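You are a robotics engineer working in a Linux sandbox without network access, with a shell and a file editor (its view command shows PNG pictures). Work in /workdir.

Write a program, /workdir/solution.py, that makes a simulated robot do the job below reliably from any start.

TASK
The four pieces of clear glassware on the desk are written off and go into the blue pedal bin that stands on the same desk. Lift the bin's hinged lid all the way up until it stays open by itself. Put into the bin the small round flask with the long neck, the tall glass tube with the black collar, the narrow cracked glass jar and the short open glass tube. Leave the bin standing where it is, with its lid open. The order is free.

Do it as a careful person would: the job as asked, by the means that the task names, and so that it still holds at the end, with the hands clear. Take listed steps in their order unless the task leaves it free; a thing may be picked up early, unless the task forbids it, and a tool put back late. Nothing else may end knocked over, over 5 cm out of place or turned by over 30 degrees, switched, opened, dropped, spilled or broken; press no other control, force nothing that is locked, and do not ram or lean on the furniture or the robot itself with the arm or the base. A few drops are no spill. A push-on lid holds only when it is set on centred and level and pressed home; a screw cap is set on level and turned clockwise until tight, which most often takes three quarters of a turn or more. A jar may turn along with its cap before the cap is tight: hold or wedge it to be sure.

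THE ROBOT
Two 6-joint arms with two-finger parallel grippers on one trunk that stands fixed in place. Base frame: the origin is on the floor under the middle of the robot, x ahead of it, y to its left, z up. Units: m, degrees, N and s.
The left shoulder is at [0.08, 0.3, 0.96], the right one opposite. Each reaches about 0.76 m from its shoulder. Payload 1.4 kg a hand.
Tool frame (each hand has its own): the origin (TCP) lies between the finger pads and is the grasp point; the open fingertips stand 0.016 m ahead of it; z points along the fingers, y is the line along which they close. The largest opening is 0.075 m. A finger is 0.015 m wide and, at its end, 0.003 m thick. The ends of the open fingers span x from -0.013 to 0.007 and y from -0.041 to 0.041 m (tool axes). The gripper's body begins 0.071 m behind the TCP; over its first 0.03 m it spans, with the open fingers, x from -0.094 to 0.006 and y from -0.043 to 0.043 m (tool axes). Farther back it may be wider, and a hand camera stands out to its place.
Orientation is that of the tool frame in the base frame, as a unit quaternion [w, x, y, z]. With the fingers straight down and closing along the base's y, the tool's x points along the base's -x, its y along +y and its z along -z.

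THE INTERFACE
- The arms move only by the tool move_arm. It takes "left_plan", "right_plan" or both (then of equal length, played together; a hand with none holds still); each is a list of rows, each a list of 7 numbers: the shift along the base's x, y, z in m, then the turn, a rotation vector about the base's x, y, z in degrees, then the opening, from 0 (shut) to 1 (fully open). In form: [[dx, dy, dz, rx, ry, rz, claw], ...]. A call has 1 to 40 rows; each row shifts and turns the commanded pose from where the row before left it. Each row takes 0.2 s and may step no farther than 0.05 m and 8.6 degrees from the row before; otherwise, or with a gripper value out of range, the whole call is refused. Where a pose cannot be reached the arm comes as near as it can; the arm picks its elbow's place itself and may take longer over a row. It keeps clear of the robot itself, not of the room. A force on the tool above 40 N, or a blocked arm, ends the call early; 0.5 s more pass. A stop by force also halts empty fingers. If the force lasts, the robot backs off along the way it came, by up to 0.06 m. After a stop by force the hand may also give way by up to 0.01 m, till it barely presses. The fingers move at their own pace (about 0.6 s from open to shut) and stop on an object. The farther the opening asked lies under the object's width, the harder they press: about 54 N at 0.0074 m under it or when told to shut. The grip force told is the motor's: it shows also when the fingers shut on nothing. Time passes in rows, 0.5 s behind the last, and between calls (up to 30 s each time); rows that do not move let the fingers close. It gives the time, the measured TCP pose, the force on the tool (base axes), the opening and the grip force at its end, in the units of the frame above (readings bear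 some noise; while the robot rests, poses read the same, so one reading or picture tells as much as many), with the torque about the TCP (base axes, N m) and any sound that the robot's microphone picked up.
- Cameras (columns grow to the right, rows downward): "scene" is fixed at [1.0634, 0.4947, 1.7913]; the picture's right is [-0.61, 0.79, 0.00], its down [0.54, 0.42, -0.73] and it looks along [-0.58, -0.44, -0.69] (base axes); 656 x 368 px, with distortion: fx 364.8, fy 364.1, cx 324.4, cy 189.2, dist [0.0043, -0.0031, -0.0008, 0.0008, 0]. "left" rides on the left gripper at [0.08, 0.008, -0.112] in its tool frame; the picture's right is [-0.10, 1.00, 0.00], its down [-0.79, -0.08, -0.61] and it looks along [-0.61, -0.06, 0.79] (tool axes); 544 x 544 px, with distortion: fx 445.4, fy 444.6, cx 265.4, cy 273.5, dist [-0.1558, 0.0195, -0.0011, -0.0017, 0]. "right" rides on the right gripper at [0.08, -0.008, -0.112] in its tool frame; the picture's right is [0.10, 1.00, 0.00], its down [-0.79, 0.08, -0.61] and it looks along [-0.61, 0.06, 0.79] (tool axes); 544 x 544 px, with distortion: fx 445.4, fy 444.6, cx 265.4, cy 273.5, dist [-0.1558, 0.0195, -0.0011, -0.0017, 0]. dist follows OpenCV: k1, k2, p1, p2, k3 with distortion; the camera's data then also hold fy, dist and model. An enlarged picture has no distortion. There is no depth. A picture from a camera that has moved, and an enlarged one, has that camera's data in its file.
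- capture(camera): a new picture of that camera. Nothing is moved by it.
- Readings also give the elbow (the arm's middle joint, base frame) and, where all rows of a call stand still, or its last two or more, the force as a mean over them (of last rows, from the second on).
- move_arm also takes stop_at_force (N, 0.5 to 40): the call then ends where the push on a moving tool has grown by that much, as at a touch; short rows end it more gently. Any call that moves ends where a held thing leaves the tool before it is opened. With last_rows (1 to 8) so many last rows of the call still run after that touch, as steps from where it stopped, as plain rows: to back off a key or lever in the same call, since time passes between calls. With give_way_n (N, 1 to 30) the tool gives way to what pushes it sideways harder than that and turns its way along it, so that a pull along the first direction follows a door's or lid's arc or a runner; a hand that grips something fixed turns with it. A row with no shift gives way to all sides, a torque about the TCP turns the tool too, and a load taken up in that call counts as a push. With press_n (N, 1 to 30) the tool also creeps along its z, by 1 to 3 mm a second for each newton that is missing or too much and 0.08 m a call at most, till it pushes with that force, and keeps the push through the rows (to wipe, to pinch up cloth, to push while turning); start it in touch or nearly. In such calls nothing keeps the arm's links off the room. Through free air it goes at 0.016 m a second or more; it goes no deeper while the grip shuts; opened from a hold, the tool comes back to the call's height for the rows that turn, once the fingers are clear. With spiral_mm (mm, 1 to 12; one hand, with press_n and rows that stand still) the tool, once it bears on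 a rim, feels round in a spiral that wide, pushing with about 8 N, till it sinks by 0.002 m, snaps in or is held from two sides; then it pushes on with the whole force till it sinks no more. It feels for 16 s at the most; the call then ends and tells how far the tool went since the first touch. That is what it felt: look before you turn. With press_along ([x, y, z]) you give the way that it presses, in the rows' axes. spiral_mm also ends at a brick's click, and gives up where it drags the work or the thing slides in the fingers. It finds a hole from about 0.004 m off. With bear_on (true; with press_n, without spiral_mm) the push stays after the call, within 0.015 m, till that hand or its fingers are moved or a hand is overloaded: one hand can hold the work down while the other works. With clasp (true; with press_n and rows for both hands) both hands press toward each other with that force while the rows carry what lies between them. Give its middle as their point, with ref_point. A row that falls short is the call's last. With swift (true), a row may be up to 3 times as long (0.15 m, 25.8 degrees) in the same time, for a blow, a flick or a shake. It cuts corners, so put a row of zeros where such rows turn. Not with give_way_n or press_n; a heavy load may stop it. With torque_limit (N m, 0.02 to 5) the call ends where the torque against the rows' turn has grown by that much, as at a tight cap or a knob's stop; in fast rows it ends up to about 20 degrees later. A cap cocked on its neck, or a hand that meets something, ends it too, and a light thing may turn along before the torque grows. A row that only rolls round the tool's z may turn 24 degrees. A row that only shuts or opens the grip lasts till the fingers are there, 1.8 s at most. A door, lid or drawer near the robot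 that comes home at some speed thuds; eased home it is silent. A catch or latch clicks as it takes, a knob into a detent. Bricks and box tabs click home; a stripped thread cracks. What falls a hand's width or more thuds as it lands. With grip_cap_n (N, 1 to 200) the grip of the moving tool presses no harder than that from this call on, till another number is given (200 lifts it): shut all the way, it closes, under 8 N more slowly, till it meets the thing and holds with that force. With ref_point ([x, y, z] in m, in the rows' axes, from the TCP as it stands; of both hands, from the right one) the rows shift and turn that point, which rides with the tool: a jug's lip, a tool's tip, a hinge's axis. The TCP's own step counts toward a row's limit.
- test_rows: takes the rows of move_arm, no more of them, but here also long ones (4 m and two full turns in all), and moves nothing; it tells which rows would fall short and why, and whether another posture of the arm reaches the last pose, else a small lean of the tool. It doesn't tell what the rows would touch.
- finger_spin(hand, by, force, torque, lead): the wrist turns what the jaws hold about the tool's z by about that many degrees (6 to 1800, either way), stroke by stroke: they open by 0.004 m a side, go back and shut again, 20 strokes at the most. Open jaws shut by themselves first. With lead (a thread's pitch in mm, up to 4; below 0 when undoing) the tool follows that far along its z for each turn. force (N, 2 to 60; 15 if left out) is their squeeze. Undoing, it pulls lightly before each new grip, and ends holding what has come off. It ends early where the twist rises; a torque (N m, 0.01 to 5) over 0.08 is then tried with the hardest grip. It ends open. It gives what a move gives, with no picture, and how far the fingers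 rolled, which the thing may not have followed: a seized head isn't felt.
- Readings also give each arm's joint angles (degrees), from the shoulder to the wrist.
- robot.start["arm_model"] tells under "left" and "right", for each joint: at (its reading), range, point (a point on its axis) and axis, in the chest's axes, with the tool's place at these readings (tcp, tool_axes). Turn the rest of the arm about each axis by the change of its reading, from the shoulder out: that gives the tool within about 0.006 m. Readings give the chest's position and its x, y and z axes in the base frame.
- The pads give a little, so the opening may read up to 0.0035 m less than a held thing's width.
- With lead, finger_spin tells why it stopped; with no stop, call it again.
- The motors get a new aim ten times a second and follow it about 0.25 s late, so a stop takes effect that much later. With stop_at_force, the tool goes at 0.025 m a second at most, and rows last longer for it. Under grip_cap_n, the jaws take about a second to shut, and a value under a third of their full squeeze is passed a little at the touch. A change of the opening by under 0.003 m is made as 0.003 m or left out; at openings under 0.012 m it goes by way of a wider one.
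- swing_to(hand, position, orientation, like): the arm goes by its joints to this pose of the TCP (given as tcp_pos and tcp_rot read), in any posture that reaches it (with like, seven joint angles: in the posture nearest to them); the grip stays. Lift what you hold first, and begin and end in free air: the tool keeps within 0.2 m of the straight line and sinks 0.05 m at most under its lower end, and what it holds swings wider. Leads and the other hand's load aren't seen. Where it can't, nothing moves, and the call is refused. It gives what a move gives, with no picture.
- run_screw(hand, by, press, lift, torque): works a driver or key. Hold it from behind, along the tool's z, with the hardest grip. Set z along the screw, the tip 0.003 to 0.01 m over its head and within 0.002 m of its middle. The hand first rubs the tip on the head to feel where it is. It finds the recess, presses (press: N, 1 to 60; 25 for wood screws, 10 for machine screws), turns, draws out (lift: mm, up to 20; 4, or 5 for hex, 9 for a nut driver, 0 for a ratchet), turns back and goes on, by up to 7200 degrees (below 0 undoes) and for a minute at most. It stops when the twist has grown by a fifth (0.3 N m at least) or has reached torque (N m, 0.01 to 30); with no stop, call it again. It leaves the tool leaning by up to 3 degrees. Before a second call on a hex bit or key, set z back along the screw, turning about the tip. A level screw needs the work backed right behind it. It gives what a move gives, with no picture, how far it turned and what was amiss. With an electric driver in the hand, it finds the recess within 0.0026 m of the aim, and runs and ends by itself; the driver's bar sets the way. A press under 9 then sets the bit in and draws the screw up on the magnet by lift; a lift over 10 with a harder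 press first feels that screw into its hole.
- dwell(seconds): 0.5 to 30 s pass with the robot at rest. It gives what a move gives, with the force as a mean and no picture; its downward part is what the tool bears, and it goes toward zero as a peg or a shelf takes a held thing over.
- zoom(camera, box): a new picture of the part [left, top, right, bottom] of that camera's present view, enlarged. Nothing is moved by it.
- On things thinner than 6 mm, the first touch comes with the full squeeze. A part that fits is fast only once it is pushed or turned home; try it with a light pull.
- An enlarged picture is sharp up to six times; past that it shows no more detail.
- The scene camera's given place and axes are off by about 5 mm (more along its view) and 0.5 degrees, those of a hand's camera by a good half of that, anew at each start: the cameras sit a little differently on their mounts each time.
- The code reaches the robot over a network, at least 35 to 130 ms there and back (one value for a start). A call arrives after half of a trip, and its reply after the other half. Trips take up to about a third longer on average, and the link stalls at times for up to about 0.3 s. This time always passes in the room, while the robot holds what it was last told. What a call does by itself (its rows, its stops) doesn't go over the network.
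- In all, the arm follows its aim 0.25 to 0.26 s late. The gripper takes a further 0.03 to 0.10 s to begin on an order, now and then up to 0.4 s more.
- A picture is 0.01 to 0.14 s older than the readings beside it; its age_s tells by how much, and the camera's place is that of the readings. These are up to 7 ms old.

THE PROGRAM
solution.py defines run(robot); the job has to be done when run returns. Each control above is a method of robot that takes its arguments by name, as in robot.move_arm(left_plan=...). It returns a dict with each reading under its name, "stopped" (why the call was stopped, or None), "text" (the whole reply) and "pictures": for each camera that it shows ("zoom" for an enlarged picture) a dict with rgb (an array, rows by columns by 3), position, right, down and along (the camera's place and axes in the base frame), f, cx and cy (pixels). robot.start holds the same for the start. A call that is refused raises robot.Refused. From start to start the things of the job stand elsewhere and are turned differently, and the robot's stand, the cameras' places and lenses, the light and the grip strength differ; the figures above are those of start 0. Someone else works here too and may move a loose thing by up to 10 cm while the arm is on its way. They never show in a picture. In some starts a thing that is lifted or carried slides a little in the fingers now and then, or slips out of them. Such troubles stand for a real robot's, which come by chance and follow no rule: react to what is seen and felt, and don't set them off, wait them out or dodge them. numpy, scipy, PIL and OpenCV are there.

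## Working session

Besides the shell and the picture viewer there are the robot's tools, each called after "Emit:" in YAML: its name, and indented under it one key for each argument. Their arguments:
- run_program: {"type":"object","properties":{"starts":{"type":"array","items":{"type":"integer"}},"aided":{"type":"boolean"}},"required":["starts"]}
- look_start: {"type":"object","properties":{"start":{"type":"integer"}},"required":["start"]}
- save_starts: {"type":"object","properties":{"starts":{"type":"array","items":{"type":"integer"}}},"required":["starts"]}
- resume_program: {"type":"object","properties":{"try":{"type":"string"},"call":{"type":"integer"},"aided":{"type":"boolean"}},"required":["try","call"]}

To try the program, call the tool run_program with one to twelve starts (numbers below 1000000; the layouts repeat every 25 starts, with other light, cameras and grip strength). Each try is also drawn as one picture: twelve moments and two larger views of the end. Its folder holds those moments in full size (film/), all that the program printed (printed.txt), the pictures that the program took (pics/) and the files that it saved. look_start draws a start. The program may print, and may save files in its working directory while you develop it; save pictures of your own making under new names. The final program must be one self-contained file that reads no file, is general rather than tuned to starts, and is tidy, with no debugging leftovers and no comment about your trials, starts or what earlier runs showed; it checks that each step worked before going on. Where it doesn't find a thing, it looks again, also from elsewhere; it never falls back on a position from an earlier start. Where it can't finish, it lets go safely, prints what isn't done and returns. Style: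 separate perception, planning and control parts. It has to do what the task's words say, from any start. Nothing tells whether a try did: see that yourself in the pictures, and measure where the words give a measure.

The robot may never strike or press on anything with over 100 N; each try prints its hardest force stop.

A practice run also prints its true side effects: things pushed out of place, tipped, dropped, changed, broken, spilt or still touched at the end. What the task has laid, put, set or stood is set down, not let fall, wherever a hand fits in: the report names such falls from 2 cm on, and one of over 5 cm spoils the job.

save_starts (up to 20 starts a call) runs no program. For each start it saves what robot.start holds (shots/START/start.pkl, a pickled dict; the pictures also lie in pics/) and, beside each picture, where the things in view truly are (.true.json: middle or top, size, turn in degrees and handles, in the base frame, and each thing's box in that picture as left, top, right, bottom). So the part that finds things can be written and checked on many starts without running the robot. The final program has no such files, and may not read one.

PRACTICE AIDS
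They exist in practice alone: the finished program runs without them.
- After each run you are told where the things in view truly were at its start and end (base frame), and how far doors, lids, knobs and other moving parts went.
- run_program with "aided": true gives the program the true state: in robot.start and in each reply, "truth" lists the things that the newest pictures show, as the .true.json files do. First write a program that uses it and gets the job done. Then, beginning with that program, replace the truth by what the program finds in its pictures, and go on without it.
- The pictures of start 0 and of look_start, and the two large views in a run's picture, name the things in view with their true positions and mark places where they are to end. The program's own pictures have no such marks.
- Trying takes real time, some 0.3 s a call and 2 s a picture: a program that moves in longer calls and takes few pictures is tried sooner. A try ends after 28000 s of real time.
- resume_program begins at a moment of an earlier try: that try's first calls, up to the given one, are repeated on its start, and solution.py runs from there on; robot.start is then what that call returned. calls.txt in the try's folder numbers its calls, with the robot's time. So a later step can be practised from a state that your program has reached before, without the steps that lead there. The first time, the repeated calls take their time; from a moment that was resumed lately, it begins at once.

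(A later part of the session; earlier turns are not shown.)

```bash
cd /workdir && sed -n 1,400p dev/p2.py
```

```text
# ----------------------------------------------------------------------------
# Planning: kinematics and collision model
# ----------------------------------------------------------------------------

UPPER_ARM, FOREARM, WRIST_LINK = 0.264, 0.2523, 0.074
SHOULDER_OFFSET = 0.02
ELBOW_BEND = 13.8
WRIST_TO_TCP = np.array([0.044, 0.0, 0.1663])
FINGERTIP = np.array([-0.002, 0.0, 0.008])
# Working ranges, kept inside the joints' ends and away from singular postures.
JOINT_LOW = np.array([-85.0, -60.0, 23.0, -84.0, -75.0, -115.0])
JOINT_HIGH = np.array([85.0, 100.0, 160.0, 84.0, 75.0, 115.0])
BENT_ELBOW = 46.0           # from here on the arm is well away from being straight
PARKED = np.array([0.0, -28.0, 118.0, 55.0, 0.0, 0.0])

# Balls (x, y, z, radius) along the edges of each part, in that part's frame.
# A finger's y counts from its pad.
FINGER_BALLS = np.array(
    [(0.001, -0.001, 0.011, 0.005), (-0.006, -0.001, 0.010, 0.005),
     (0.001, 0.001, -0.008, 0.005), (-0.018, 0.001, -0.011, 0.005),
     (0.001, 0.006, -0.027, 0.005), (-0.036, 0.007, -0.031, 0.005),
     (0.000, 0.014, -0.046, 0.006), (-0.058, 0.014, -0.049, 0.006)]
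    + [(x, 0.021, -0.064, 0.006) for x in (0.0, -0.029, -0.059, -0.088)])
PALM_BALLS = np.array(
    [(x, y, -0.086, 0.012) for x in (-0.004, -0.031, -0.057, -0.084) for y in (-0.033, 0.033)]
    + [(-0.004, 0.0, -0.086, 0.012), (-0.084, 0.0, -0.086, 0.012), (-0.082, 0.0, -0.112, 0.014)]
    + [(-0.044, 0.0, z, 0.03) for z in (-0.115, -0.135, -0.155, -0.175)]
    + [(x, 0.0, -0.124 + x / 14, 0.008) for x in (0.005, 0.025, 0.045, 0.063)]
    + [(0.085, 0.0, -0.118, 0.017)])
WRIST_BALLS = np.array([(0, 0, 0, 0.034), (0, 0, 0.02, 0.026), (0, 0, 0.04, 0.025),
                        (-0.062, 0, 0.074, 0.038)])
FOREARM_BALLS = np.array([(-0.05 * (1 - z / FOREARM), 0, z, min(0.038, 0.082 - z / 5))
                          for z in (0.04, 0.09, 0.13, 0.16, 0.185, 0.205, 0.22, 0.235)]
                         + [(0, 0, 0, 0.045)])
TIP_BALLS = 8               # the first balls of a hand: the ends of both fingers
CAMERA_BALL = 2 * len(FINGER_BALLS) + len(PALM_BALLS) - 1


def other_hand(hand):
    return HANDS[1 - HANDS.index(hand)]


def arm_base(hand):
    return np.array([0.06, 0.3 if hand == "left" else -0.3, 0.96])


def attitude(yaw, pitch, roll=0.0):
    """Tool axes: fingers towards `yaw`, `pitch` below level, rolled about themselves."""
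    return turn_about(2, yaw) @ turn_about(1, 90.0 + np.asarray(pitch)) @ turn_about(2, roll)


def bearing(hand, point):
    offset = point - arm_base(hand)
    return np.degrees(np.arctan2(offset[..., 1], offset[..., 0]))


def link_frames(hand, q):
    """Origins and axes of the upper arm, forearm, wrist link and tool."""
    swing = turn_about(2, q[..., 0])
    upper = swing @ turn_about(1, q[..., 1])
    fore = swing @ turn_about(1, q[..., 1] + q[..., 2] - ELBOW_BEND)
    link = swing @ turn_about(1, q[..., 1] + q[..., 2] + q[..., 3])
    tool = link @ turn_about(0, q[..., 4]) @ turn_about(2, q[..., 5])
    shoulder = arm_base(hand) + SHOULDER_OFFSET * swing[..., 0]
    elbow = shoulder + UPPER_ARM * upper[..., 2]
    wrist = elbow + FOREARM * fore[..., 2]
    tcp = wrist + WRIST_LINK * link[..., 2] + tool @ WRIST_TO_TCP
    return (shoulder, upper), (elbow, fore), (wrist, link), (tcp, tool)


def tool_pose(hand, q):
    return link_frames(hand, q)[-1]


def joints_for(hand, tcp, axes):
    """Joint angles for tool poses; a pose too far away gives an elbow beyond its range."""
    centre = tcp - axes @ WRIST_TO_TCP - arm_base(hand)
    swing = np.degrees(np.arctan2(centre[..., 1], centre[..., 0]))
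    rest = turn_about(2, -swing) @ axes
    lean = np.arctan2(rest[..., 0, 2], rest[..., 2, 2]) % (2 * np.pi)
    side = np.arcsin(np.clip(-rest[..., 1, 2], -1, 1))
    roll = np.arctan2(rest[..., 1, 0], rest[..., 1, 1])
    out = np.hypot(centre[..., 0], centre[..., 1]) - SHOULDER_OFFSET - WRIST_LINK * np.sin(lean)
    up = centre[..., 2] - WRIST_LINK * np.cos(lean)
    cosine = (out ** 2 + up ** 2 - UPPER_ARM ** 2 - FOREARM ** 2) / (2 * UPPER_ARM * FOREARM)
    bend = np.arccos(np.clip(cosine, -1, 1)) - np.maximum(cosine - 1, 0)
    shoulder = np.arctan2(out, up) - np.arctan2(FOREARM * np.sin(bend),
                                                UPPER_ARM + FOREARM * np.cos(bend))
    elbow = bend + np.radians(ELBOW_BEND)
    return stack(swing, *np.degrees(np.broadcast_arrays(
        shoulder, elbow, lean - shoulder - elbow, side, roll)))


def overreach(q, spare=0.0):
    """Degrees by which postures lie outside the working ranges less `spare`."""
    return np.maximum(np.maximum(JOINT_LOW + spare - q, q - JOINT_HIGH + spare), 0).sum(-1)


@dataclass(frozen=True, eq=False)
class Body:
    """An arm with its finger opening and the piece that it holds (in the tool frame)."""
    hand: str
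    opening: float = MAX_OPENING
    load: Piece = None

    def tool_balls(self):
        fingers = np.repeat(FINGER_BALLS, 2, axis=0)
        fingers[:, 1] = (fingers[:, 1] + self.opening / 2) * np.resize([1, -1], len(fingers))
        parts = [fingers, PALM_BALLS]
        if self.load is not None:
            parts.append(np.column_stack(self.load.spheres()))
        return np.vstack(parts)

    def balls(self, q):
        """Centres (..., n, 3) and radii (n) of the balls that cover it; the tool's come first."""
        _, elbow, wrist, tool = link_frames(self.hand, q)
        groups = (tool, self.tool_balls()), (wrist, WRIST_BALLS), (elbow, FOREARM_BALLS)
        centres = [origin[..., None, :] + balls[:, :3] @ np.swapaxes(axes, -1, -2)
                   for (origin, axes), balls in groups]
        return np.concatenate(centres, -2), np.concatenate([b[:, 3] for _, b in groups])


def corner_gap(*excesses):
    """Signed distance to a convex solid, from the distances beyond each of its faces."""
    outside = np.sqrt(sum(np.maximum(e, 0) ** 2 for e in excesses))
    return outside + np.minimum(np.maximum.reduce(np.broadcast_arrays(*excesses)), 0)


def box_gap(points, low, high):
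    return corner_gap(*(np.maximum(low[i] - points[..., i], points[..., i] - high[i])
                        for i in range(3)))


def rod_gap(points, start, end, radius):
    line = end - start
    offset = points - start
    share = np.clip(np.einsum("...i,...i", offset, line) / norm(line) ** 2, 0, 1)
    return norm(offset - share[..., None] * line) - radius


def piece_gap(points, piece):
    offset = points - piece.foot
    height = offset @ piece.axis
    out = np.sqrt(np.maximum(norm(offset) ** 2 - height ** 2, 0))
    length = piece.kind.length
    gap = corner_gap(out - piece.kind.radius(length), np.abs(height - length / 2) - length / 2)
    belly, radius = max(piece.kind.profile, key=lambda ring: ring[1])
    return np.minimum(gap, np.hypot(out, height - belly) - radius - 0.002) if belly else gap


def bin_gap(points, bin_):
    """Distance to the bin's wall, hinge and pedal."""
    local = bin_.to_local(points)
    out = np.hypot(local[..., 0], local[..., 1])
    wall = corner_gap(np.maximum(out - BIN_RADIUS, MOUTH_RADIUS - out), local[..., 2] - BIN_HEIGHT)
    hinge = box_gap(local, (-0.045, 0.112, 0.31), (0.045, 0.135, 0.365))
    pedal = box_gap(local, (-0.043, -0.178, 0.0), (0.043, -0.12, 0.048))
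    return np.minimum(wall, np.minimum(hinge, pedal))


def lid_gap(points, bin_, angle):
    """Distance to the lid with its tab; `angle` broadcasts against the points."""
    x, y, z = np.moveaxis(bin_.to_local(points) - HINGE, -1, 0)
    sine, cosine = np.sin(np.radians(angle)), np.cos(np.radians(angle))
    along, above = z * sine - y * cosine, z * cosine + y * sine
    out = np.hypot(x, along - LID_RADIUS)
    disc = corner_gap(out - LID_RADIUS, np.abs(above - 0.006) - 0.009)
    dome = corner_gap(out - 0.1, np.abs(above - 0.018) - 0.018)
    tab = corner_gap(np.abs(x) - 0.04, np.abs(along - TAB_END + 0.02) - 0.02,
                     np.abs(above - 0.003) - 0.005)
    return np.minimum(disc, np.minimum(dome, tab))


@dataclass(frozen=True, eq=False)
class World:
    """What an arm has to keep clear of."""
    bin: Bin
    pieces: tuple
    idle_arm: tuple         # (start, end, radius) rods
    unseen: float = 0.0     # height of what may stand anywhere on the desk

    @property
    def desk(self):
        return self.bin.foot[2]

    def without(self, kind):
        return replace(self, pieces=tuple(p for p in self.pieces if p.kind is not kind))

    def desk_gap(self, points):
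        return corner_gap(0.42 - points[..., 0], points[..., 2] - self.desk - self.unseen)

    def fixed_gap(self, points):
        """Distance to the robot's trunk, its idle arm and the bounds of the workplace."""
        x, y, z = np.moveaxis(points, -1, 0)
        sides = [0.0] + [piece.middle[1] for piece in self.pieces]
        gaps = [corner_gap(x - 0.14, z - 0.895), np.hypot(x, y) - 0.035, 0.89 - x,
                max(0.5, max(sides) + 0.25) - y, y - min(-0.7, min(sides) - 0.25)]
        return np.minimum.reduce(gaps + [rod_gap(points, *rod) for rod in self.idle_arm])

    def things_gap(self, points):
        return np.minimum.reduce([bin_gap(points, self.bin), self.fixed_gap(points)]
                                 + [piece_gap(points, piece) for piece in self.pieces])

    def gap(self, points):
        return np.minimum.reduce([self.things_gap(points), self.desk_gap(points),
                                  lid_gap(points, self.bin, self.bin.lid)])


def arm_rods(body, q):
    """Coarse rods (start, end, radius) round an arm, without its load."""
    (shoulder, _), (elbow, fore), (wrist, link), (tcp, axes) = link_frames(body.hand, q)
    rods = [(shoulder, elbow, 0.055), (elbow + fore @ [-0.04, 0.0, 0.0], wrist, 0.055),
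            (wrist, wrist + link @ [-0.05, 0.0, 0.074], 0.045)]
    for start, end, radius in (((0.0, 0.0, 0.0), (-0.035, 0.0, -0.055), body.opening / 2 + 0.014),
                               ((-0.07, 0.0, -0.085), (-0.018, 0.0, -0.085), 0.048),
                               ((-0.044, 0.0, -0.11), (-0.044, 0.0, -0.19), 0.04),
                               ((0.0, 0.0, -0.124), (0.085, 0.0, -0.118), 0.02)):
        rods.append((tcp + axes @ start, tcp + axes @ end, radius))
    return tuple(rods)


def self_gap(body, q, centres, radii):
    """Distance from the tool and its load to the arm's own foot and upper arm."""
    (shoulder, _), (elbow, _), _, _ = link_frames(body.hand, q)
    count = len(body.tool_balls())
    gaps = rod_gap(centres[..., :count, :], shoulder[..., None, :], elbow[..., None, :], 0.045)
    return (gaps - radii[:count]).min(-1)


def clearance(world, body, q):
    centres, radii = body.balls(q)
    return np.minimum((world.gap(centres) - radii).min(-1), self_gap(body, q, centres, radii))


def lack(value, wanted):
    """Squared shortfall, in centimetres."""
    return (100 * np.maximum(wanted - value, 0)) ** 2


# ----------------------------------------------------------------------------
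# Planning: free moves, views and the lid's arc
# ----------------------------------------------------------------------------

ROOMY, TIGHT = 0.05, 0.02   # wanted and least clearance of a free move
CAMERA_PLACE = np.array([0.08, 0.0, -0.112])
CAMERA_DIP = 20.0           # from the fingers to the clear part of the picture


def plan_path(world, body, start, goal):
    """A smooth joint path that keeps clear, and keeps a load over the desk where it can."""
    ends = clearance(world, body, np.array([start, goal]))
    least = min(TIGHT, ends.min() - 0.004)
    allowed = overreach(np.array([start, goal])).max() + 2.0

    def paths(bends, count):
        t = np.linspace(0, 1, count)[:, None]
        waves = np.sin(np.pi * t * [1, 2, 3])
        return start + t * (goal - start) + waves @ bends.reshape(-1, 3, 6)

    def cost(bends):
        q = paths(bends, 22)
        tcp, axes = tool_pose(body.hand, q)
        steps = norm(np.diff(tcp, axis=1)) + 0.002 * norm(np.diff(q, axis=1))
        from_start = np.pad(np.cumsum(steps, axis=1), ((0, 0), (1, 0)))
        wanted = np.minimum(ROOMY, np.minimum(ends[0] + 0.3 * from_start,
                                              ends[1] + 0.3 * (from_start[:, -1:] - from_start)))
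        stretch = np.maximum(min(start[2], goal[2], BENT_ELBOW) - q[..., 2], 0)
        trouble = lack(clearance(world, body, q), wanted) + 0.3 * (overreach(q) + stretch) ** 2
        if body.load is not None:
            load_x = (tcp + axes @ body.load.middle)[..., 0]
            trouble += 0.03 * lack(load_x, min(load_x[0, 0], load_x[0, -1]))
        return 60 * (steps ** 2).sum(1) + 2 * trouble.mean(1) + trouble.max(1)

    found = []
    for scale in (0.5, 1.0, 1.5):
        spread = scale * np.outer([1.0, 0.4, 0.2], [15, 20, 25, 25, 15, 10]).ravel()
        bends, value = minimise(cost, np.zeros(18), spread, size=72, rounds=16, first=200)
        path = paths(bends, 120)[0]
        gap = clearance(world, body, path).min()
        if gap >= least and overreach(path).max() <= allowed:
            found.append((value, path))
            if gap >= min(0.8 * ROOMY, ends.min() - 0.004):
                break
    if not found:
        raise Failed(f"no clear path for the {body.hand} arm")
    return min(found, key=lambda pair: pair[0])[1]


def plan_view(world, body, target, distance, yaw, dip, roll=0.0):
    """A posture whose hand camera has `target` in clear view, from about this direction."""
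    def postures(p):
        sight = attitude(p[:, 0], p[:, 1], p[:, 3])
        axes = sight @ turn_about(1, CAMERA_DIP)
        camera = target - p[:, 2:3] * sight[..., 2]
        return joints_for(body.hand, camera - axes @ CAMERA_PLACE, axes), camera

    def cost(p):
        q, camera = postures(p)
        line = np.linspace(camera, target, 9, axis=1)[:, :6]
        hidden = np.minimum(bin_gap(line, world.bin), lid_gap(line, world.bin, world.bin.lid))
        return (lack(clearance(world, body, q), ROOMY + 0.015) + overreach(q, 8) ** 2
                + lack(hidden.min(1), 0.03) + (np.square((p - wish) / tolerance)).sum(1))

    wish, tolerance = np.array([yaw, dip, distance, roll]), np.array([20, 12, 0.04, 15])
    best, _ = minimise(cost, wish, tolerance, first=400)
    q = postures(best[None])[0][0]
    if overreach(q) > 0 or clearance(world, body, q) < 0.035:
        raise Failed(f"no place from which the {body.hand} hand can look")
    return q


def plan_peek(world, body):
    """A posture whose hand camera stands over the open bin and looks at its floor."""
    def cost(q):
        tcp, axes = tool_pose(body.hand, q)
        line = world.bin.floor - tcp - axes @ CAMERA_PLACE
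        sight = apply(np.swapaxes(axes @ turn_about(1, -CAMERA_DIP - 2), -1, -2), unit(line))
        return (lack(clearance(world, body, q), 0.04) + overreach(q, 3) ** 2
                + lack(MOUTH_RADIUS - norm(line[:, :2]), 0.03) / 2 + lack(line[:, 2], -0.5)
                + np.square((sight - UP) / [0.05, 0.16, 0.1]).sum(1))

    seeds = [[bearing(body.hand, world.bin.foot), 35, 45, 70, 0, roll] for roll in (-100, 100)]
    q, _ = min((minimise(cost, seed, [5, 8, 10, 8, 15, 10], first=400) for seed in seeds),
               key=lambda pair: pair[1])
    if overreach(q) > 0 or clearance(world, body, q) < 0.022:
        raise Failed(f"the {body.hand} camera does not get over the bin")
    return q


@dataclass(frozen=True, eq=False)
class LidStroke:
    """Shut fingertips go under the lid's tab and push the lid round its hinge."""
    hand: str
    shape: np.ndarray       # yaw, pitch and roll at the start, halfway and the end; last contact
    cost: float = 0.0

    def pose(self, bin_, angle):
        tcp, axes = stroke_poses(self.shape[None], bin_, np.atleast_1d(angle).astype(float))
        return (tcp[0], axes[0]) if np.ndim(angle) else (tcp[0, 0], axes[0, 0])

    def ready_pose(self, bin_, away):
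        tcp, axes = ready_poses(self.shape[None], bin_, away)
        return tcp[0], axes[0]


def stroke_poses(shapes, bin_, angles):
    t = np.clip(angles / LID_STOP, 0, 1)[:, None]
    blend = np.hstack([(1 - t) * (1 - 2 * t), 4 * t * (1 - t), t * (2 * t - 1)])
    yaw, pitch, roll = np.moveaxis(blend @ shapes[:, :9].reshape(-1, 3, 3), -1, 0)
    axes = attitude(yaw + bin_.heading, pitch, roll)
    along = np.interp(angles, [5, 20], [2 * BIN_RADIUS + 0.004, 2 * BIN_RADIUS - 0.012])
    slide = np.interp(angles, [25, 85], [0.0, 1.0])
    contact = stack(slide * shapes[:, 9:10], -(along + slide * (shapes[:, 10:11] - along)), -0.008)
    return bin_.to_base(lid_to_bin(contact, angles)) - axes @ FINGERTIP, axes


def ready_poses(shapes, bin_, away):
    """Below the tab and `away` from the bin's wall."""
    tcp, axes = stroke_poses(shapes, bin_, np.zeros(1))
    return tcp[:, 0] + bin_.to_base(np.array([0.0, -away, -0.025])) - bin_.foot, axes[:, 0]


def plan_lid_stroke(world, hand):
    bin_, body = world.bin, Body(hand, 0.0)
    angles = np.array([0, 0, 0, 12, 25, 40, 55, 70, 82, LID_STOP + 2.0])
    wish = np.array([35, -5, 90, 35, -15, 45, 45, -20, 0, -0.01, 0.235])
    tolerance = np.array([20, 12, 15, 25, 20, 30, 25, 20, 30, 0.04, 0.04])

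    def measures(shapes):
        tcp, axes = stroke_poses(shapes, bin_, angles)
        tcp[:, 0], tcp[:, 1] = (ready_poses(shapes, bin_, away)[0] for away in (0.06, 0.0))
        q = joints_for(hand, tcp, axes)
        centres, radii = body.balls(q)
        lid = lid_gap(centres, bin_, angles[:, None]) - radii
        rest = np.minimum(world.things_gap(centres), world.desk_gap(centres)) - radii
        gaps = np.minimum(lid, rest)
        fingers = gaps[..., TIP_BALLS:2 * len(FINGER_BALLS)].min((1, 2))
        palm = np.minimum(gaps[..., 2 * len(FINGER_BALLS):].min(2),
                          self_gap(body, q, centres, radii)).min(1)
        return q, fingers, palm

    def cost(shapes):
        q, fingers, palm = measures(shapes)
        on_lid = LID_RADIUS - np.hypot(shapes[:, 9], shapes[:, 10] - LID_RADIUS)
        return (2 * lack(fingers, 0.012) + lack(palm, 0.04) + 4 * lack(on_lid, 0.018)
                + overreach(q, 10).max(1) ** 2 / 10 + np.square((shapes - wish) / tolerance).sum(1))

    best, value = minimise(cost, wish, tolerance, size=120, rounds=25, first=600)
    q, fingers, palm = measures(best[None])
    if overreach(q).max() > 0 or fingers[0] < -0.007 or palm[0] < 0.015:
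        return None
    return LidStroke(hand, best, value)


# ----------------------------------------------------------------------------
# Planning: grasps, the way down into the bin, and the routes that join them
# ----------------------------------------------------------------------------

PAD = np.array([-0.002, 0.0, 0.007])        # middle of the fingertips' pads
STAND_OFF = 0.06
```

```bash
cd /workdir && sed -n 400,762p dev/p2.py
```

```text
STAND_OFF = 0.06
LIFT = 0.035
LEAST_GAP, WANTED_GAP = 0.0015, 0.012       # between the arm and the bin on the way down
LEAST_PLAY = 0.009          # of the hand across the bin, in which it would jam
RIM_SPARE = 0.004           # more for the camera where it could catch on the rim
FLARE = 0.6                 # of the funnel over the bin's mouth
SHORT_FALL, LONGEST_FALL = 0.035, 0.047     # wanted and allowed where the hand does not reach the floor
DROOP = 0.005               # by which a stretched arm hangs lower than it is reckoned to
STANDING_HEIGHT = 0.19      # what stands on the bin's floor ends below this
LONGEST_SPAN = 0.66         # from an arm's foot to the middle of a bin that it serves
STAGING_COST, FAIR_COST = 7.0, 30.0


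@dataclass(frozen=True)
class Hold:
    """How a piece sits between the fingertips."""
    slant: float            # of its free end from the fingers' direction, towards the camera
    overhang: float = 0.007     # of its held end beyond the pads' middle
    by_foot: bool = False

    def load(self, kind):
        free = turn_about(1, self.slant)[:, 2]
        end = PAD - self.overhang * free
        return Piece(kind, end, free) if self.by_foot else Piece(kind, end + kind.length * free, -free)

    def body(self, hand, kind):
        height = self.overhang if self.by_foot else kind.length - self.overhang
        return Body(hand, 2 * kind.radius(height), self.load(kind))


def overhang_of(load):
    """How far a piece in the tool frame reaches beyond the pads' middle with its held end."""
    height = (PAD - load.foot) @ load.axis
    return min(height, load.kind.length - height)


def frame_round(axis):
    """Axes whose z is `axis`."""
    across = unit(np.cross([0.3, 0.9, 0.3], axis))
    return np.stack([across, np.cross(axis, across), axis], -1)


def grasp_pose(load, middle, axis, spin):
    """Tool poses, spun about a piece with this middle and axis, that hold it as `load`."""
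    axes = frame_round(axis) @ turn_about(2, spin) @ frame_round(load.axis).T
    return middle - axes @ load.middle, axes


def held(piece, tcp, axes):
    """The piece in the frame of a tool at this pose."""
    return piece.moved(-axes.T @ tcp, axes.T)


@dataclass(frozen=True, eq=False)
class Grasp:
    hand: str
    hold: Hold
    axes: np.ndarray
    cost: float

    def pose(self, piece, back=0.0):
        """The tool's pose for the piece as last seen, drawn `back` along the fingers."""
        load = self.hold.load(piece.kind)
        axes = Rotation.from_rotvec(np.cross(self.axes @ load.axis, piece.axis)).as_matrix() @ self.axes
        return piece.middle - axes @ load.middle - back * axes[:, 2], axes


def best_approach(world, hand, piece, load):
    """Axes and cost of the best tool pose round a piece that sits as `load`; None if there is none."""
    others, body = world.without(piece.kind), Body(hand)
    tcp, axes = grasp_pose(load, piece.middle, piece.axis, np.arange(0, 360, 4))
    way = [tcp - share * STAND_OFF * axes[..., 2] for share in (0.0, 0.5, 1.0)] + [tcp + LIFT * UP]
    q = joints_for(hand, np.stack(way, 1), axes[:, None])
    reached = overreach(q, 3).max(1) == 0
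    if not reached.any():
        return None
    q, axes = q[reached], axes[reached]
    centres, radii = body.balls(q)
    desk = others.desk_gap(centres) - radii + 0.005
    desk[..., :2 * len(FINGER_BALLS)] += 0.01
    rest = np.minimum(others.things_gap(centres), lid_gap(centres, world.bin, world.bin.lid)) - radii
    own = (piece_gap(centres, piece) - radii)[..., 2 * len(FINGER_BALLS):]
    gaps = np.minimum(np.minimum(desk, rest).min((1, 2)), own.min((1, 2)) + 0.015)
    costs = lack(gaps, 0.04) + overreach(q, 14).max(1) ** 2 / 40 + np.square(q[:, 0, 4:] / 70).sum(1)
    best = costs.argmin()
    return (axes[best], costs[best]) if gaps[best] > 0.012 else None


def plan_grasp(world, hand, piece, hold):
    """The best way to take a piece off the desk in this hold; None if there is none."""
    approach = best_approach(world, hand, piece, hold.load(piece.kind))
    return approach and Grasp(hand, hold, *approach)


def plan_placing(world, body, spot):
    """The tool pose that stands the load on this spot; None if there is none."""
    approach = best_approach(world, body.hand, spot, body.load)
    return approach and (spot.middle - approach[0] @ body.load.middle, approach[0])


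def refine_path(residuals, knots, stiffness, between=4):
    """Damped Gauss-Newton for a smooth joint path whose postures each have their own residuals."""
    count = len(knots)
    marks = np.linspace(0, count - 1, between * (count - 1) + 1)
    blend = np.maximum(1 - np.abs(marks[:, None] - np.arange(count)), 0)
    steps = np.kron(np.diff(np.eye(count), axis=0), np.diag(stiffness))
    smooth = steps.T @ steps

    def total(knots):
        return np.square(residuals(blend @ knots)).sum() + knots.ravel() @ smooth @ knots.ravel()

    damping, cost = 0.05, total(knots)
    for _ in range(60):
        values = residuals(blend @ knots + np.vstack([np.zeros(6), 0.01 * np.eye(6)])[:, None])
        slopes = np.einsum("mk,imr->kimr", blend, (values[1:] - values[0]) / 0.01).reshape(knots.size, -1)
        normal, gradient = smooth + slopes @ slopes.T, slopes @ values[0].ravel() + smooth @ knots.ravel()
        for _ in range(8):
            trial = knots - np.linalg.solve(normal + damping * np.eye(knots.size), gradient).reshape(-1, 6)
            if (value := total(trial)) < cost:
                break
            damping *= 4
        else:
            break
        knots, cost, gain, damping = trial, value, cost - value, damping / 3
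        if gain < 1e-4 * cost:
            break
    return blend @ knots


def released(body):
    """The arm with its fingers just far enough apart to let go of its load."""
    return replace(body, opening=min(body.opening + 0.024, 0.045))


def funnel_gaps(bin_, body, q):
    """Clearance of each ball of an arm whose tool has to keep within a funnel over the bin's mouth."""
    centres, radii = body.balls(q)
    local = bin_.to_local(centres)
    out, over = np.hypot(local[..., 0], local[..., 1]), local[..., 2] - BIN_HEIGHT
    inside, flare = MOUTH_RADIUS - out, np.maximum(over, 0)
    inside[..., CAMERA_BALL] -= RIM_SPARE * np.exp(-np.square(over[..., CAMERA_BALL] / 0.025))
    funnel = np.where(inside > 0, np.hypot(inside, flare), flare + FLARE * inside)
    wall = corner_gap(np.maximum(out - BIN_RADIUS, inside), over)
    pedal_lever = box_gap(local, (-0.012, -MOUTH_RADIUS, 0.0), (0.012, -0.06, BIN_FLOOR + 0.006))
    gaps = [np.where(np.arange(len(radii)) < len(body.tool_balls()), funnel, wall),
            lid_gap(centres, bin_, bin_.lid) - 0.01, pedal_lever]
    return np.minimum.reduce(gaps + [piece_gap(centres, piece) - 0.008 for piece in bin_.contents]) - radii


def load_axis(body, q):
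    return tool_pose(body.hand, q)[1] @ body.load.axis


def lowest_point(body, q):
    """The middle of the load's lower end, and the height of its lowest point."""
    tcp, axes = tool_pose(body.hand, q)
    middle, axis, kind = tcp + axes @ body.load.middle, axes @ body.load.axis, body.load.kind
    end = middle - np.sign(axis[..., 2:]) * axis * kind.length / 2
    return end, end[..., 2] - kind.radius(0.0) * np.hypot(axis[..., 0], axis[..., 1])


def beyond(value, limit, softness):
    return np.logaddexp(0, (value - limit) / softness)


def hindrances(bin_, body, q):
    """Residuals that grow as an arm nears the bin, what is in it, or its joints' ends."""
    gaps = funnel_gaps(bin_, body, q)
    squeeze = beyond(-gaps, -WANTED_GAP, 0.004) + 2 * beyond(-gaps, -LEAST_GAP, 0.0008)
    play = gaps[..., CAMERA_BALL, None] + gaps[..., :CAMERA_BALL].min(-1, keepdims=True)
    limits = np.maximum(JOINT_LOW + 1.5 - q, 0) + np.maximum(q - JOINT_HIGH + 1.5, 0)
    stretch = beyond(-q[..., 2:3], -28.0, 4.0)
    return np.concatenate([squeeze, 4 * beyond(-play, -LEAST_PLAY, 0.0012), 3 * limits, stretch], -1)


@dataclass(frozen=True, eq=False)
class Landing:
    """The aim of a way down into the bin: its floor, or the mouth of a piece that stands there."""
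    bin: Bin
    support: Piece = None

    @property
    def level(self):
        return (self.support.mouth if self.support else self.bin.floor)[2] + DROOP

    def fall(self, body, q):
        return lowest_point(body, q)[1] - self.level

    def hindrances(self, body, q):
        contents = tuple(piece for piece in self.bin.contents if piece is not self.support)
        return hindrances(replace(self.bin, contents=contents), released(body), q)

    def misses(self, body, q):
        """Residuals for letting go in these postures."""
        kind, lean = body.load.kind, load_axis(body, q)[..., :2]
        if self.support:
            misses = [(lowest_point(body, q)[0] - self.support.mouth - DROOP * UP) / 0.001, lean / 0.01]
        else:
            fall, tipping = self.fall(body, q), norm(lean) * kind.length / 2 / kind.radius(0.0)
            misses = [stack((fall + 0.006) / 0.007 + 1.5 * beyond(fall, SHORT_FALL, 0.0025), 3 * tipping ** 2)]
        return np.concatenate([self.hindrances(body, q), *misses], -1)

    def allows(self, body, q):
        """Whether the load may be let go in this posture."""
        if self.support:
            return np.square(self.misses(body, q)).sum() < 40
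        return self.fall(body, q) < LONGEST_FALL and self.hindrances(body, q).max() < 9

    def stop_level(self, planned):
        """How far down the load is taken: until it bears, where the plan ends near enough for that."""
        if self.support:
            return self.level - 0.012
        return self.level - 0.004 if planned < self.level + 0.012 else planned + 0.002

    def takes(self, fall):
        """Whether a load that has come to rest this high over the landing may be let go."""
        return abs(fall) < 0.01 if self.support else fall < LONGEST_FALL + 0.002

    def endings(self, body):
        """Costs and postures for letting go, with the wrist rolled either way; the best comes first."""
        def cost(q):
            return np.square(self.misses(body, q)).sum(-1)

        found = []
        for roll in (-50, 50):
            seed = [bearing(body.hand, self.bin.foot), 60, 37, 60, 0, roll]
            seed, _ = minimise(cost, seed, [4, 4, 6, 8, 18, 20], size=72, rounds=12, first=800)
            q = refine_path(lambda q: self.misses(body, q), seed[None], np.zeros(6))[0]
            found.append((cost(q), q))
        return sorted(found, key=lambda pair: pair[0])

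    def way_to(self, body, last):
        """A path from over the mouth to the posture `last`, and its cost.

        The hand's camera stands out most, so the postures are spaced evenly by its height.
        """
        top, share = self.bin.foot[2] + BIN_HEIGHT + 0.035, np.linspace(0, 1, 45)
        site, bottom = lowest_point(body, last)

        def camera_height(q):
            tcp, axes = tool_pose(body.hand, q)
            return (tcp + axes @ CAMERA_PLACE)[..., 2]

        def over_mouth(q):
            miss = (lowest_point(body, q)[1] - top) / 0.005
            return np.concatenate([self.hindrances(body, q), miss[..., None], (q - seed) / 25], -1)

        def residuals(q):
            end, level = lowest_point(body, q)
            plumb = np.interp(level - bottom, [0.03, 0.07, 0.13, STANDING_HEIGHT], [150, 35, 25, 0])
            spacing = np.where(share > 0, (camera_height(q) - heights) / 0.006, (level - top) / 0.003)
            return np.concatenate([self.hindrances(body, q), plumb[..., None] * (end - site)[..., :2],
                                   spacing[..., None], 15 * (share[:, None] == 1) * (q - last)], -1)

        seed = np.array([bearing(body.hand, self.bin.foot), 25, 40, 65, 0, last[5]])
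        first = refine_path(over_mouth, seed[None], np.zeros(6))[0]
        heights = np.interp(share ** 0.8, [0, 1], camera_height(np.array([first, last])))
        path = refine_path(residuals, np.linspace(first, last, 12), [0.4, 0.22, 0.16, 0.2, 0.2, 0.16])
        worst = np.square(self.hindrances(body, np.linspace(path[:-1], path[1:], 3))).sum(-1).max()
        return worst + np.square(self.misses(body, path[-1])).sum(), path

    def descents(self, body):
        """The paths after which the load may be let go; the best comes first."""
        ways = sorted((self.way_to(body, last) for _, last in self.endings(body)), key=lambda pair: pair[0])
        return [path for _, path in ways if self.allows(body, path[-1])]


def landings(bin_):
    """The bin's floor, and then the wide mouths that stand open in it, from the lowest."""
    supports = [piece for piece in bin_.contents if piece.axis[2] > 0.995 and piece.kind is not FLASK
                and all(other.foot[2] < piece.middle[2] for other in bin_.contents)]
    return [Landing(bin_, support) for support in [None, *sorted(supports, key=lambda piece: piece.kind.length)]]


def plan_descent(bin_, body, attempt):
    """The first landing that the load gets to, with a path down to it; attempts differ where they can."""
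    for landing in landings(bin_):
        paths = landing.descents(body)
        if paths:
            return landing, paths[attempt % len(paths)]
    raise Failed(f"the {body.load.kind.name} would stay too high over the bin's floor")


def holds_for(piece):
    """The holds worth trying, each with a cost for how little of the piece it covers or shows."""
    ends = (False,) if piece.upright or piece.kind is FLASK else (False, True)
    return {Hold(slant, overhang, by_foot): cost + (slant > 70)
            for slant in (44.0, 52.0, 62.0, 75.0) for by_foot in ends
            for overhang, cost in ((0.001, 16.0), (0.007, 4.0), (0.018, 1.5), (0.032, 0.0))}


def free_spots(world, piece):
    """Places on the piece's side of the bin where it could stand, each with a cost."""
    foot, others = world.bin.foot, world.without(piece.kind)
    side = np.sign(piece.middle[1] - foot[1])
    for x in (-0.1, -0.08, -0.055, -0.03):
        for y in np.arange(0.2, 0.36, 0.025):
            spot = Piece(piece.kind, foot + [x, side * y, 0.0])
            room = others.things_gap(spot.middle)
            if room > 0.06:
                yield spot, lack(room, 0.1) / 4 + lack(x, -0.06) / 16


@dataclass(frozen=True, eq=False)
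class Route:
    kind: Kind
    grasp: Grasp
    cost: float
    spot: Piece = None      # where the piece is first stood, to be taken anew from there


def delivering_hands(bin_):
    spans = {hand: norm((bin_.foot - arm_base(hand))[:2]) for hand in HANDS}
    return [hand for hand in HANDS if spans[hand] <= max(LONGEST_SPAN, min(spans.values()))]


def staged_routes(worlds, piece, grasps, hand, hold, cost):
    """The best route, if any, by a spot from which `hand` can take the piece in this hold."""
    spots = [(spot, extra + regrasp.cost) for spot, extra in free_spots(worlds[hand], piece)
             if (regrasp := plan_grasp(worlds[hand], hand, spot, hold))]
    for spot, extra in sorted(spots, key=lambda pair: pair[1])[:4]:
        for grasp in grasps:
            put = plan_grasp(worlds[grasp.hand], grasp.hand, spot, grasp.hold)
            if put and not grasp.hold.by_foot:
                return [Route(piece.kind, grasp, cost + extra + grasp.cost + put.cost, spot)]
    return []


def plan_route(worlds, piece, landing):
    """The cheapest route for a piece, its cost counted from that of the best conceivable one."""
    kind, holds, endings = piece.kind, holds_for(piece), {}
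    for hand in delivering_hands(landing.bin):
        for hold, hold_cost in holds.items():
            body = hold.body(hand, kind)
            cost, q = landing.endings(body)[0]
            if landing.allows(body, q):
                endings[hand, hold] = hold_cost + cost / 2
    endings = {key: cost - min(endings.values()) for key, cost in endings.items()}
    grasps = [plan_grasp(worlds[hand], hand, piece, hold) for hand in HANDS for hold in holds]
    grasps = sorted(filter(None, grasps), key=lambda grasp: grasp.cost + holds[grasp.hold])
    routes = [Route(kind, grasp, grasp.cost + endings[grasp.hand, grasp.hold])
              for grasp in grasps if (grasp.hand, grasp.hold) in endings]
    for (hand, hold), ending in sorted(endings.items(), key=lambda item: item[1]):
        if not hold.by_foot and all(ending + STAGING_COST < route.cost for route in routes):
            routes += staged_routes(worlds, piece, grasps, hand, hold, ending + STAGING_COST)
    return min(routes, key=lambda route: route.cost, default=None)


def next_route(worlds):
    """The route to take next; None if no piece can be set down in the bin.

    The short pieces go first, to the sites where the hand gets deepest. One that would stay too
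    high over the floor even there goes last, on to a piece that stands in the bin.
    """
    for landing in landings(worlds["left"].bin):
        routes = []
        for piece in sorted(worlds["left"].pieces, key=lambda piece: piece.kind.length):
            routes += filter(None, [plan_route(worlds, piece, landing)])
            if routes and routes[-1].cost < FAIR_COST:
                break
        if routes:
            return min(routes, key=lambda route: route.cost)
    return None
```

```bash
cd /workdir && cat dev/p3.py; cat dev/cal.py dev/bundle.py dev/y.py
```

```text
# ----------------------------------------------------------------------------
# Control: one arm
# ----------------------------------------------------------------------------

FREE_STEP, CARRY_STEP, NEAR_STEP, TOUCH_STEP = 0.044, 0.034, 0.018, 0.009       # metres a row
GRIP_FORCE = 30.0
LEAST_ELBOW = 22.0          # a straighter arm is beyond what the robot follows
DRAW_IN = np.array([0.0, -0.489, 1.0, -0.511, 0.0, 0.0])    # bends the elbow, with the wrist kept in line
SINK = np.array([0.0, 110.0, 0.0, -110.0, 0.0, 0.0])        # lowers the tool, per metre


def drawn_in(q, elbow):
    """These postures with the elbow bent at least so far."""
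    return q + np.maximum(elbow - q[..., 2:3], 0) * DRAW_IN


class Arm:
    """Moves one arm through true postures, making up for its readings' errors and its friction."""

    def __init__(self, robot, hand, calibration):
        self.robot, self.hand, self.calibration = robot, hand, calibration
        self.reading = robot.start
        self.claw = min(self.opening / MAX_OPENING, 1.0)
        self.load = None
        self.trail = []             # postures passed since the last planned move through free air
        self.adrift = False         # whether the robot has changed the commanded pose by itself
        # By how much each joint trails its command: friction either way, and sag.
        self.friction, self.sag = np.array([0.23, 0.52, 0.5, 0.45, 0.27, 0.3]), np.zeros(6)
        self.rest()

    def rest(self):
        """Take the pose that is read as the one commanded and wanted."""
        self.command = read_pose(self.reading, self.hand)
        self.goal = self.joints

    @property
    def angles(self):
        return self.reading[self.hand + "_joint angles"]

    @property
    def overstretched(self):
        """Whether the elbow has gone through the straight, from where the arm cannot draw in."""
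        return self.angles[3] < ELBOW_BEND + 2

    @property
    def read_joints(self):
        """The posture, with the elbow on its usual side, that puts the tool where it is read."""
        swing, shoulder, _, elbow, bend, side, roll = self.angles
        mirror = -1 if self.hand == "left" else 1
        q = np.array([mirror * swing, shoulder, elbow, bend, mirror * (side - 90), mirror * roll])
        return drawn_in(q, 2 * ELBOW_BEND - elbow)

    @property
    def joints(self):
        return self.read_joints + self.calibration.offsets(self.hand)

    @property
    def pose(self):
        return tool_pose(self.hand, self.joints)

    @property
    def lag(self):
        return joints_for(self.hand, *self.command) - self.read_joints - self.sag

    @property
    def miss(self):
        """From where the tool was last sent to where it has got."""
        return self.pose[0] - tool_pose(self.hand, self.goal)[0]

    @property
    def opening(self):
        return self.reading[self.hand + "_opening"]

    @property
    def body(self):
        return Body(self.hand, self.opening, self.load)

    def send(self, rows, **options):
        for first in range(0, len(rows), 40):
            plan = [[*map(float, row), float(self.claw)] for row in rows[first:first + 40]]
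            try:
                self.reading = self.robot.move_arm(**{self.hand + "_plan": plan}, **options)
            except self.robot.Refused as refusal:
                raise Failed(f"a move of the {self.hand} arm was refused: {refusal}") from refusal
            stopped = self.reading["stopped"]
            if stopped or "out of reach" in self.reading["text"]:
                self.command, self.adrift = read_pose(self.reading, self.hand), True
            if stopped:
                self.goal = self.joints
            if self.load and ("left the tool" in (stopped or "") or self.opening < self.load.kind.radius(1.0)):
                piece, self.load = self.load.moved(*self.pose), None
                raise Slipped(piece)
            if stopped:
                raise Failed(f"the {self.hand} arm stopped: {stopped}")

    def rows_through(self, places, turns):
        """The rows that take the commanded pose through these poses."""
        turns = Rotation.from_matrix(np.concatenate([self.command[1][None], turns]))
        return np.hstack([np.diff(places, axis=0, prepend=[self.command[0]]),
                          (turns[1:] * turns[:-1].inv()).as_rotvec(degrees=True)])

    def command_poses(self, places, turns):
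        rows, self.command = self.rows_through(places, turns), (places[-1], turns[-1])
        self.send(rows)

    def run_through(self, aims, step):
        """Command these joint readings one after the other at `step` a row, easing in and out."""
        places, turns = tool_pose(self.hand, drawn_in(aims, LEAST_ELBOW))
        rows = self.rows_through(places, turns)
        progress = np.cumsum([0, *np.maximum(norm(rows[:, :3]), norm(rows[:, 3:]) / 190) / step + 1e-6])
        count = int(progress[-1]) + 3
        pace = np.minimum(np.minimum(np.arange(count), np.arange(count)[::-1]) + 1, 3)
        marks = np.cumsum(pace) / pace.sum() * progress[-1]
        places, turns = np.vstack([self.command[0], places]), [self.command[1], *turns]
        self.command_poses(np.column_stack([np.interp(marks, progress, column) for column in places.T]),
                           Slerp(progress, Rotation.from_matrix(turns))(marks).as_matrix())

    def swing(self, q):
        """Command the pose of joint readings near the present ones outright, and not as a step."""
        tcp, axes = tool_pose(self.hand, q)
        with suppress(self.robot.Refused):
            self.reading = self.robot.swing_to(
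                hand=self.hand, position=tcp.tolist(), like=list(self.angles),
                orientation=np.roll(Rotation.from_matrix(axes).as_quat(), 1).tolist())
            self.rest()
            if not self.reading["stopped"]:
                self.command, self.adrift = (tcp, axes), False

    def recover(self):
        """In free air, make sure of the commanded pose and bring the elbow to its usual side.

        The elbow of a straight arm goes the way that the hand tips as it draws in.
        """
        bent = drawn_in(self.read_joints, 30.0)
        straight = bent + (ELBOW_BEND - bent[2]) * DRAW_IN - [0.0, 0.0, 0.0, 8.4, 0.0, 0.0]
        for _ in range(6):
            if self.overstretched:
                self.swing(straight)
                places, turns = tool_pose(self.hand, np.array([straight] * 6 + [bent]))
                places[:-1] += 0.0015 * unit(places[0] - turns[0] @ WRIST_TO_TCP - arm_base(self.hand))
                self.command_poses(places, turns)
                self.goal = self.joints
        if self.overstretched:
            raise Failed(f"the {self.hand} elbow stays overstretched")
        if self.adrift:
            self.swing(bent)

    def follow(self, path, step):
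        """Pass through these postures, leading each joint by what it trails in its direction."""
        self.trail += [self.goal, *path[:-1]]
        leads = [self.lag]
        for move in np.diff(path, axis=0, prepend=[self.joints]):
            leads.append(np.clip(leads[-1] + 3 * move, -self.friction, self.friction))
        self.goal = path[-1]
        self.run_through(path - self.calibration.offsets(self.hand) + leads[1:] + self.sag, step)
        if norm(self.miss) < 0.01:
            surplus = 0.2 * np.clip(self.lag - leads[-1], -0.5, 0.5)
            self.sag = self.sag + surplus
            self.friction = np.clip(self.friction + surplus * leads[-1] / self.friction, 0.1, 1.2)

    def travel(self, world, goal):
        """Go to a posture by a planned path; a stretched arm is first seen to draw in."""
        self.recover()
        if np.abs(goal - self.joints).max() < 2.0:
            return
        path = plan_path(world, self.body, self.joints, goal)[1:]
        for part in filter(len, np.split(path, [np.argmax(path[:, 2] > BENT_ELBOW)])):
            try:
                self.follow(part, CARRY_STEP if self.load else FREE_STEP)
            finally:
                self.trail = []
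            if self.overstretched or norm(self.miss) > 0.03:
                self.goal = self.joints
                raise Failed(f"the {self.hand} arm did not arrive")

    def slide(self, tcp, axes=None, step=NEAR_STEP):
        """Go straight to a pose."""
        start, turn = self.pose
        turns = Rotation.from_matrix([turn, turn if axes is None else axes])
        share = np.linspace(0, 1, int(norm(tcp - start) / 0.008) + 2)[1:]
        self.follow(joints_for(self.hand, start + np.outer(share, tcp - start),
                               Slerp([0, 1], turns)(share).as_matrix()), step)

    def retrace(self):
        """Back out to where the last planned move ended."""
        if self.trail:
            trail = np.array(self.trail)
            here = norm(tool_pose(self.hand, trail)[0] - self.pose[0]).argmin()
            try:
                self.follow(trail[here::-1], TOUCH_STEP)
            finally:
                self.trail = list(trail[:here + 1]) if self.reading["stopped"] else []

    def level(self, q=None):
        """The height of the load's lowest point, now or in these postures."""
        return lowest_point(self.body, self.joints if q is None else q)[1]

    def lower(self, path, level):
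        """Take the load down this path and on to this level, or till something holds the hand up."""
        stages = [path[first:first + 3] for first in range(0, len(path), 3)]
        for stage in stages + [path[-1:] + sunk * SINK for sunk in (0.004, 0.008, 0.012, 0.016)]:
            if self.level() < level or self.miss[2] > 0.013:
                return
            self.follow(stage, TOUCH_STEP)

    def let_go(self):
        """Take the push off the load and open the fingers a little."""
        if self.miss[2] > 0.005:
            self.follow(self.goal[None] - (self.miss[2] - 0.003) * SINK, TOUCH_STEP)
        width, opening, self.load = self.opening, released(self.body).opening, None
        self.set_opening(width + 0.005, rows=2)
        self.set_opening(opening, rows=2)

    def set_opening(self, opening, rows=6):
        self.claw = float(np.clip(opening / MAX_OPENING, 0, 1))
        self.send(np.zeros((rows, 6)), grip_cap_n=GRIP_FORCE)
exec(open('/workdir/dev/load.py').read())
def cal(s,run='032'):
    D=pickle.load(open(f'/workdir/runs/{run}_start{s}/cal.pkl','rb'))
    for e in D['shots']:
        p=dict(e['pic']);p['rgb']=cv2.imdecode(p['rgb'],1);v=View(p);h=e['hand'];tcp,R=e['pose'];v.move(R@D['mounts'][h])
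        balls=Body(h,e['opening']).tool_balls()[:24]
        for k in(0,1): v.hide(tcp+balls[k::2,:3]@R.T,balls[k::2,3]-.002)
        v.hidden[413:]=1;e['view']=v
    return D
def moved(v,h,q,off):
    import copy;w=copy.copy(v);w.move(*reading_error(h,q,off));return w
def ring_outline(eye,foot,axis,r=.120,z=.345):
    spokes=unit(np.cross(axis[...,None,:],ring(90)));points=(foot+z*axis)[...,None,:]+r*spokes
    return points,unit(np.cross(np.cross(axis[...,None,:],spokes),points-eye))
def ring_score(view,foot,axis,width,full=.06):
    P,A=ring_outline(view.place,foot,axis);return backing(view.ridge('blue',width,P,A),full).clip(-.3).mean(-1)
def nearest_ridge(view,least,points,across,width=3.):
    offsets=np.linspace(-5,5,41)[:,None]*view.pixel_size(points);line=points+offsets[...,None]*across
    reach=width*view.pixel_size(line)[...,None]*across
    on,l,r=(view.sample('blue',1.,line+s*reach) for s in (0,-1,1));rise=on-(l+r)/2
    peak=np.nan_to_num(rise).argmax(0);k=np.arange(len(points))
    sound=((on-np.maximum(l,r))[peak,k]>least)&(peak>0)&(peak<len(line)-1)&np.isfinite(rise).all(0)
    return np.where(sound[:,None],line[peak,k],np.nan)
def bin_read(h,q,off,foot):
    shift,turn=reading_error(h,q,off);back=np.swapaxes(turn,-1,-2);return apply(back,foot-shift),back[...,2]
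exec(open('/workdir/dev/cal.py').read())
from scipy.optimize import least_squares
DATA={s:pickle.load(open(f'/tmp/meas{s}.pkl','rb')) for s in (0,10,28,29)}
for D in DATA.values():
    for e in D['shots']: v=View.__new__(View);v.__dict__=e['view'];e['view']=v
def body_o(eye,foot,axis,g):
    heights=np.linspace(0.04,BAND_FOOT-0.01,20);angles=np.linspace(-0.85,0.85,20)*np.arccos(BODY_RADIUS/facing(eye,foot,axis)[2].min())
    fl=silhouette(eye,foot,axis,heights,np.full(20,BODY_RADIUS+g[0]))
    return np.concatenate([fl[0],arc(eye,foot,axis,BAND_FOOT+g[1],.122+g[2],angles)[0],arc(eye,foot,axis,PLINTH_TOP+g[3],.122,angles)[0]],-2)
def torques(h,q):
    (s,_),(e,_),(w,link),(t,tool)=link_frames(h,q);y=link[:,1]
    pts=[((s+e)/2,1.2),((e+w)/2,1.),(w+link@[-.03,0,.06],.6),(t+tool@[-.03,0,-.12],.7)]
    T=lambda o,ax,P:sum(np.cross(p-o,-UP*9.8*m)@ax for p,m in P)
    o=w+WRIST_LINK*link[:,2]
    return np.array([0,T(s,y,pts),T(e,y,pts[1:]),T(w,y,pts[2:]),T(o,link[:,0],pts[3:]),T(o,tool[:,2],pts[3:])])
for D in DATA.values():
    for e in D['shots']: e['tau']=torques(e['hand'],e['q'])
def resid(e,off,mount,foot,g,base=None):
    import copy
    v=copy.copy(e['view']);tcp,R=e['pose'];dR=Rotation.from_rotvec(R@mount[3:6],degrees=True).as_matrix()
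    v.place=tcp+dR@(v.place-tcp)+R@mount[:3]/1e3;v.axes=dR@v.axes
    if len(mount)>6: v.focal=v.focal*(1+mount[6]/100)
    f,a=bin_read(e['hand'],e['q'],off,foot)
    P=body_o(v.place,f,a,g) if e['body'] else ring_outline(v.place,f,a,.12+g[4],.345+g[5])[0]
    return ((e['px']-v.project(P))*e['nrm']).sum(1)[e['ok']]
def solve(flex=0,lash=0,mountsd=(1e-3,1e-3,1e-3),geo=1,basesd=1e-3,links=1e-3,verbose=0):
    arms=[(s,h) for s in DATA for h in HANDS if sum(e['hand']==h for e in DATA[s]['shots'])>4];N=6+7+3+2
    sd=np.r_[np.tile([1,1,1,3,3,5]+[mountsd[0]]*3+[mountsd[1]]*3+[mountsd[2]]+[basesd]*3+[1e-3,1e-3],len(arms)),geo*np.array([.002,.002,.003,.003,.002,.0005])+1e-7,flex*np.array([0,.2,.2,1,2,5])+1e-6,lash*np.ones(6)+1e-6]
    for k,(s,h) in enumerate(arms):
        if s==28: sd[k*N+16:k*N+18]=3
    def each(z):
        p=z*sd;G=p[len(arms)*N:];out=[]
        for k,(s,h) in enumerate(arms):
            a=p[k*N:k*N+N]
            for e in DATA[s]['shots']:
                if e['hand']==h:
                    foot=DATA[s]['true']+a[13:16]/1e3+np.r_[a[16:18],0]/1e3*(e['tag']!='body')
                    out.append((s,h,e,resid(e,a[:6]+G[6:12]*e['tau']+G[12:18]*np.tanh(e['tau']/[1,.3,.3,.1,.05,.03]),a[6:13],foot,G[:6])))
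        return out
    def f(z):
        r=np.concatenate([x[3] for x in each(z)])/2.5;return np.r_[r/np.sqrt(np.sqrt(1+r*r)),z]
    z=least_squares(f,np.zeros(len(sd)),method='lm',max_nfev=12*len(sd)).x;p=z*sd;E=each(z)
    print('flex',flex,'lash',lash,'mount',mountsd,'base',basesd,'rms %.2f'%np.sqrt(np.mean(np.concatenate([x[3] for x in E])**2)),'prior %.0f'%(z@z),'geo',p[-18:-12]*1e3,'flex',p[-12:-6],'lash',p[-6:],flush=True)
    if verbose:
        for k,(s,h) in enumerate(arms):
            print(' ',s,h[0],p[k*N:k*N+6].round(1),p[k*N+6:k*N+13].round(1),p[k*N+13:k*N+18].round(0),' '.join('%.1f'%np.sqrt(np.mean(x[3]**2)) for x in E if x[:2]==(s,h)))
    return p,arms

import pickle
_run=run
def run(robot):
    if not robot.start.get('truth'): return _run(robot)
    job=Job(robot);e=job.eyes;OUT=[];T={t['name']:t for t in robot.start['truth']}
    true=np.array([*T['broken glass bin']['centre'][:2],DESK_Z]);before={}
    ft=Arm.follow
    def follow(s,path,step):
        before[s.hand]=(path[-1]-np.vstack([s.joints[None],path])[max(len(path)-8,0)]);ft(s,path,step)
    Arm.follow=follow
    def shot(arm,tag):
        r=robot.capture(camera=arm.hand);p=dict(r['pictures'][arm.hand]);p['rgb']=cv2.imencode('.jpg',np.asarray(p['rgb'],np.uint8),[1,96])[1]
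        OUT.append(dict(tag=tag,pic=p,hand=arm.hand,q=arm.read_joints,pose=read_pose(arm.reading,arm.hand),opening=arm.opening,move=before.get(arm.hand),lid=e.lid))
    sb=Eyes.sight_bin
    def sight(s,arm,edge=BODY_EDGE): shot(arm,'body');return sb(s,arm,edge)
    Eyes.sight_bin=sight
    try:
        job.prepare();scene=e.scene_foot.copy();job.open_lid()
        for hand in delivering_hands(e.bin):
            arm=job.arms[hand];arm.set_opening(.035)
            for turn,dip,roll in ((15,5,-35),(-15,15,35)):
                with suppress(Failed): job.point_camera(arm,e.bin.foot+.3*UP,.36,dip,turn,roll);shot(arm,'body2')
            for d,dip,roll in ((.25,70,45),(.25,70,-45),(.25,60,0),(.25,70,-100),(.25,70,100),(.28,35,-50),(.28,35,50)):
                with suppress(Failed): job.point_camera(arm,e.bin.foot+BIN_HEIGHT*UP,d,dip,roll=roll);shot(arm,'mouth')
            with suppress(Failed): arm.travel(job.world(arm),plan_peek(job.world(arm),arm.body));shot(arm,'peek')
            L=Landing(e.bin)
            for kind,slant in ((JAR,48),(TALL_TUBE,60)):
                body=Hold(slant).body(hand,kind)
                for _,last in L.endings(body):
                    path=L.way_to(body,last)[1];tcp,R=tool_pose(hand,path);z=(tcp+R@CAMERA_PLACE)[:,2]-e.bin.foot[2]-BIN_HEIGHT
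                    with suppress(Failed):
                        arm.travel(job.world(arm),path[0]);k=1
                        for h in (.1,.07,.045):
                            j=int(np.sum(z>h))
                            if j>k: arm.follow(path[k:j],NEAR_STEP);k=j;shot(arm,'down')
                    arm.retrace()
            job.park(arm)
    finally:
        pickle.dump(dict(shots=OUT,true=true,mounts=e.mounts,scene=scene,mean=e.calibration.mean,truth=T),open('cal.pkl','wb'));print(len(OUT),true,scene,e.calibration.mean.round(3))
```

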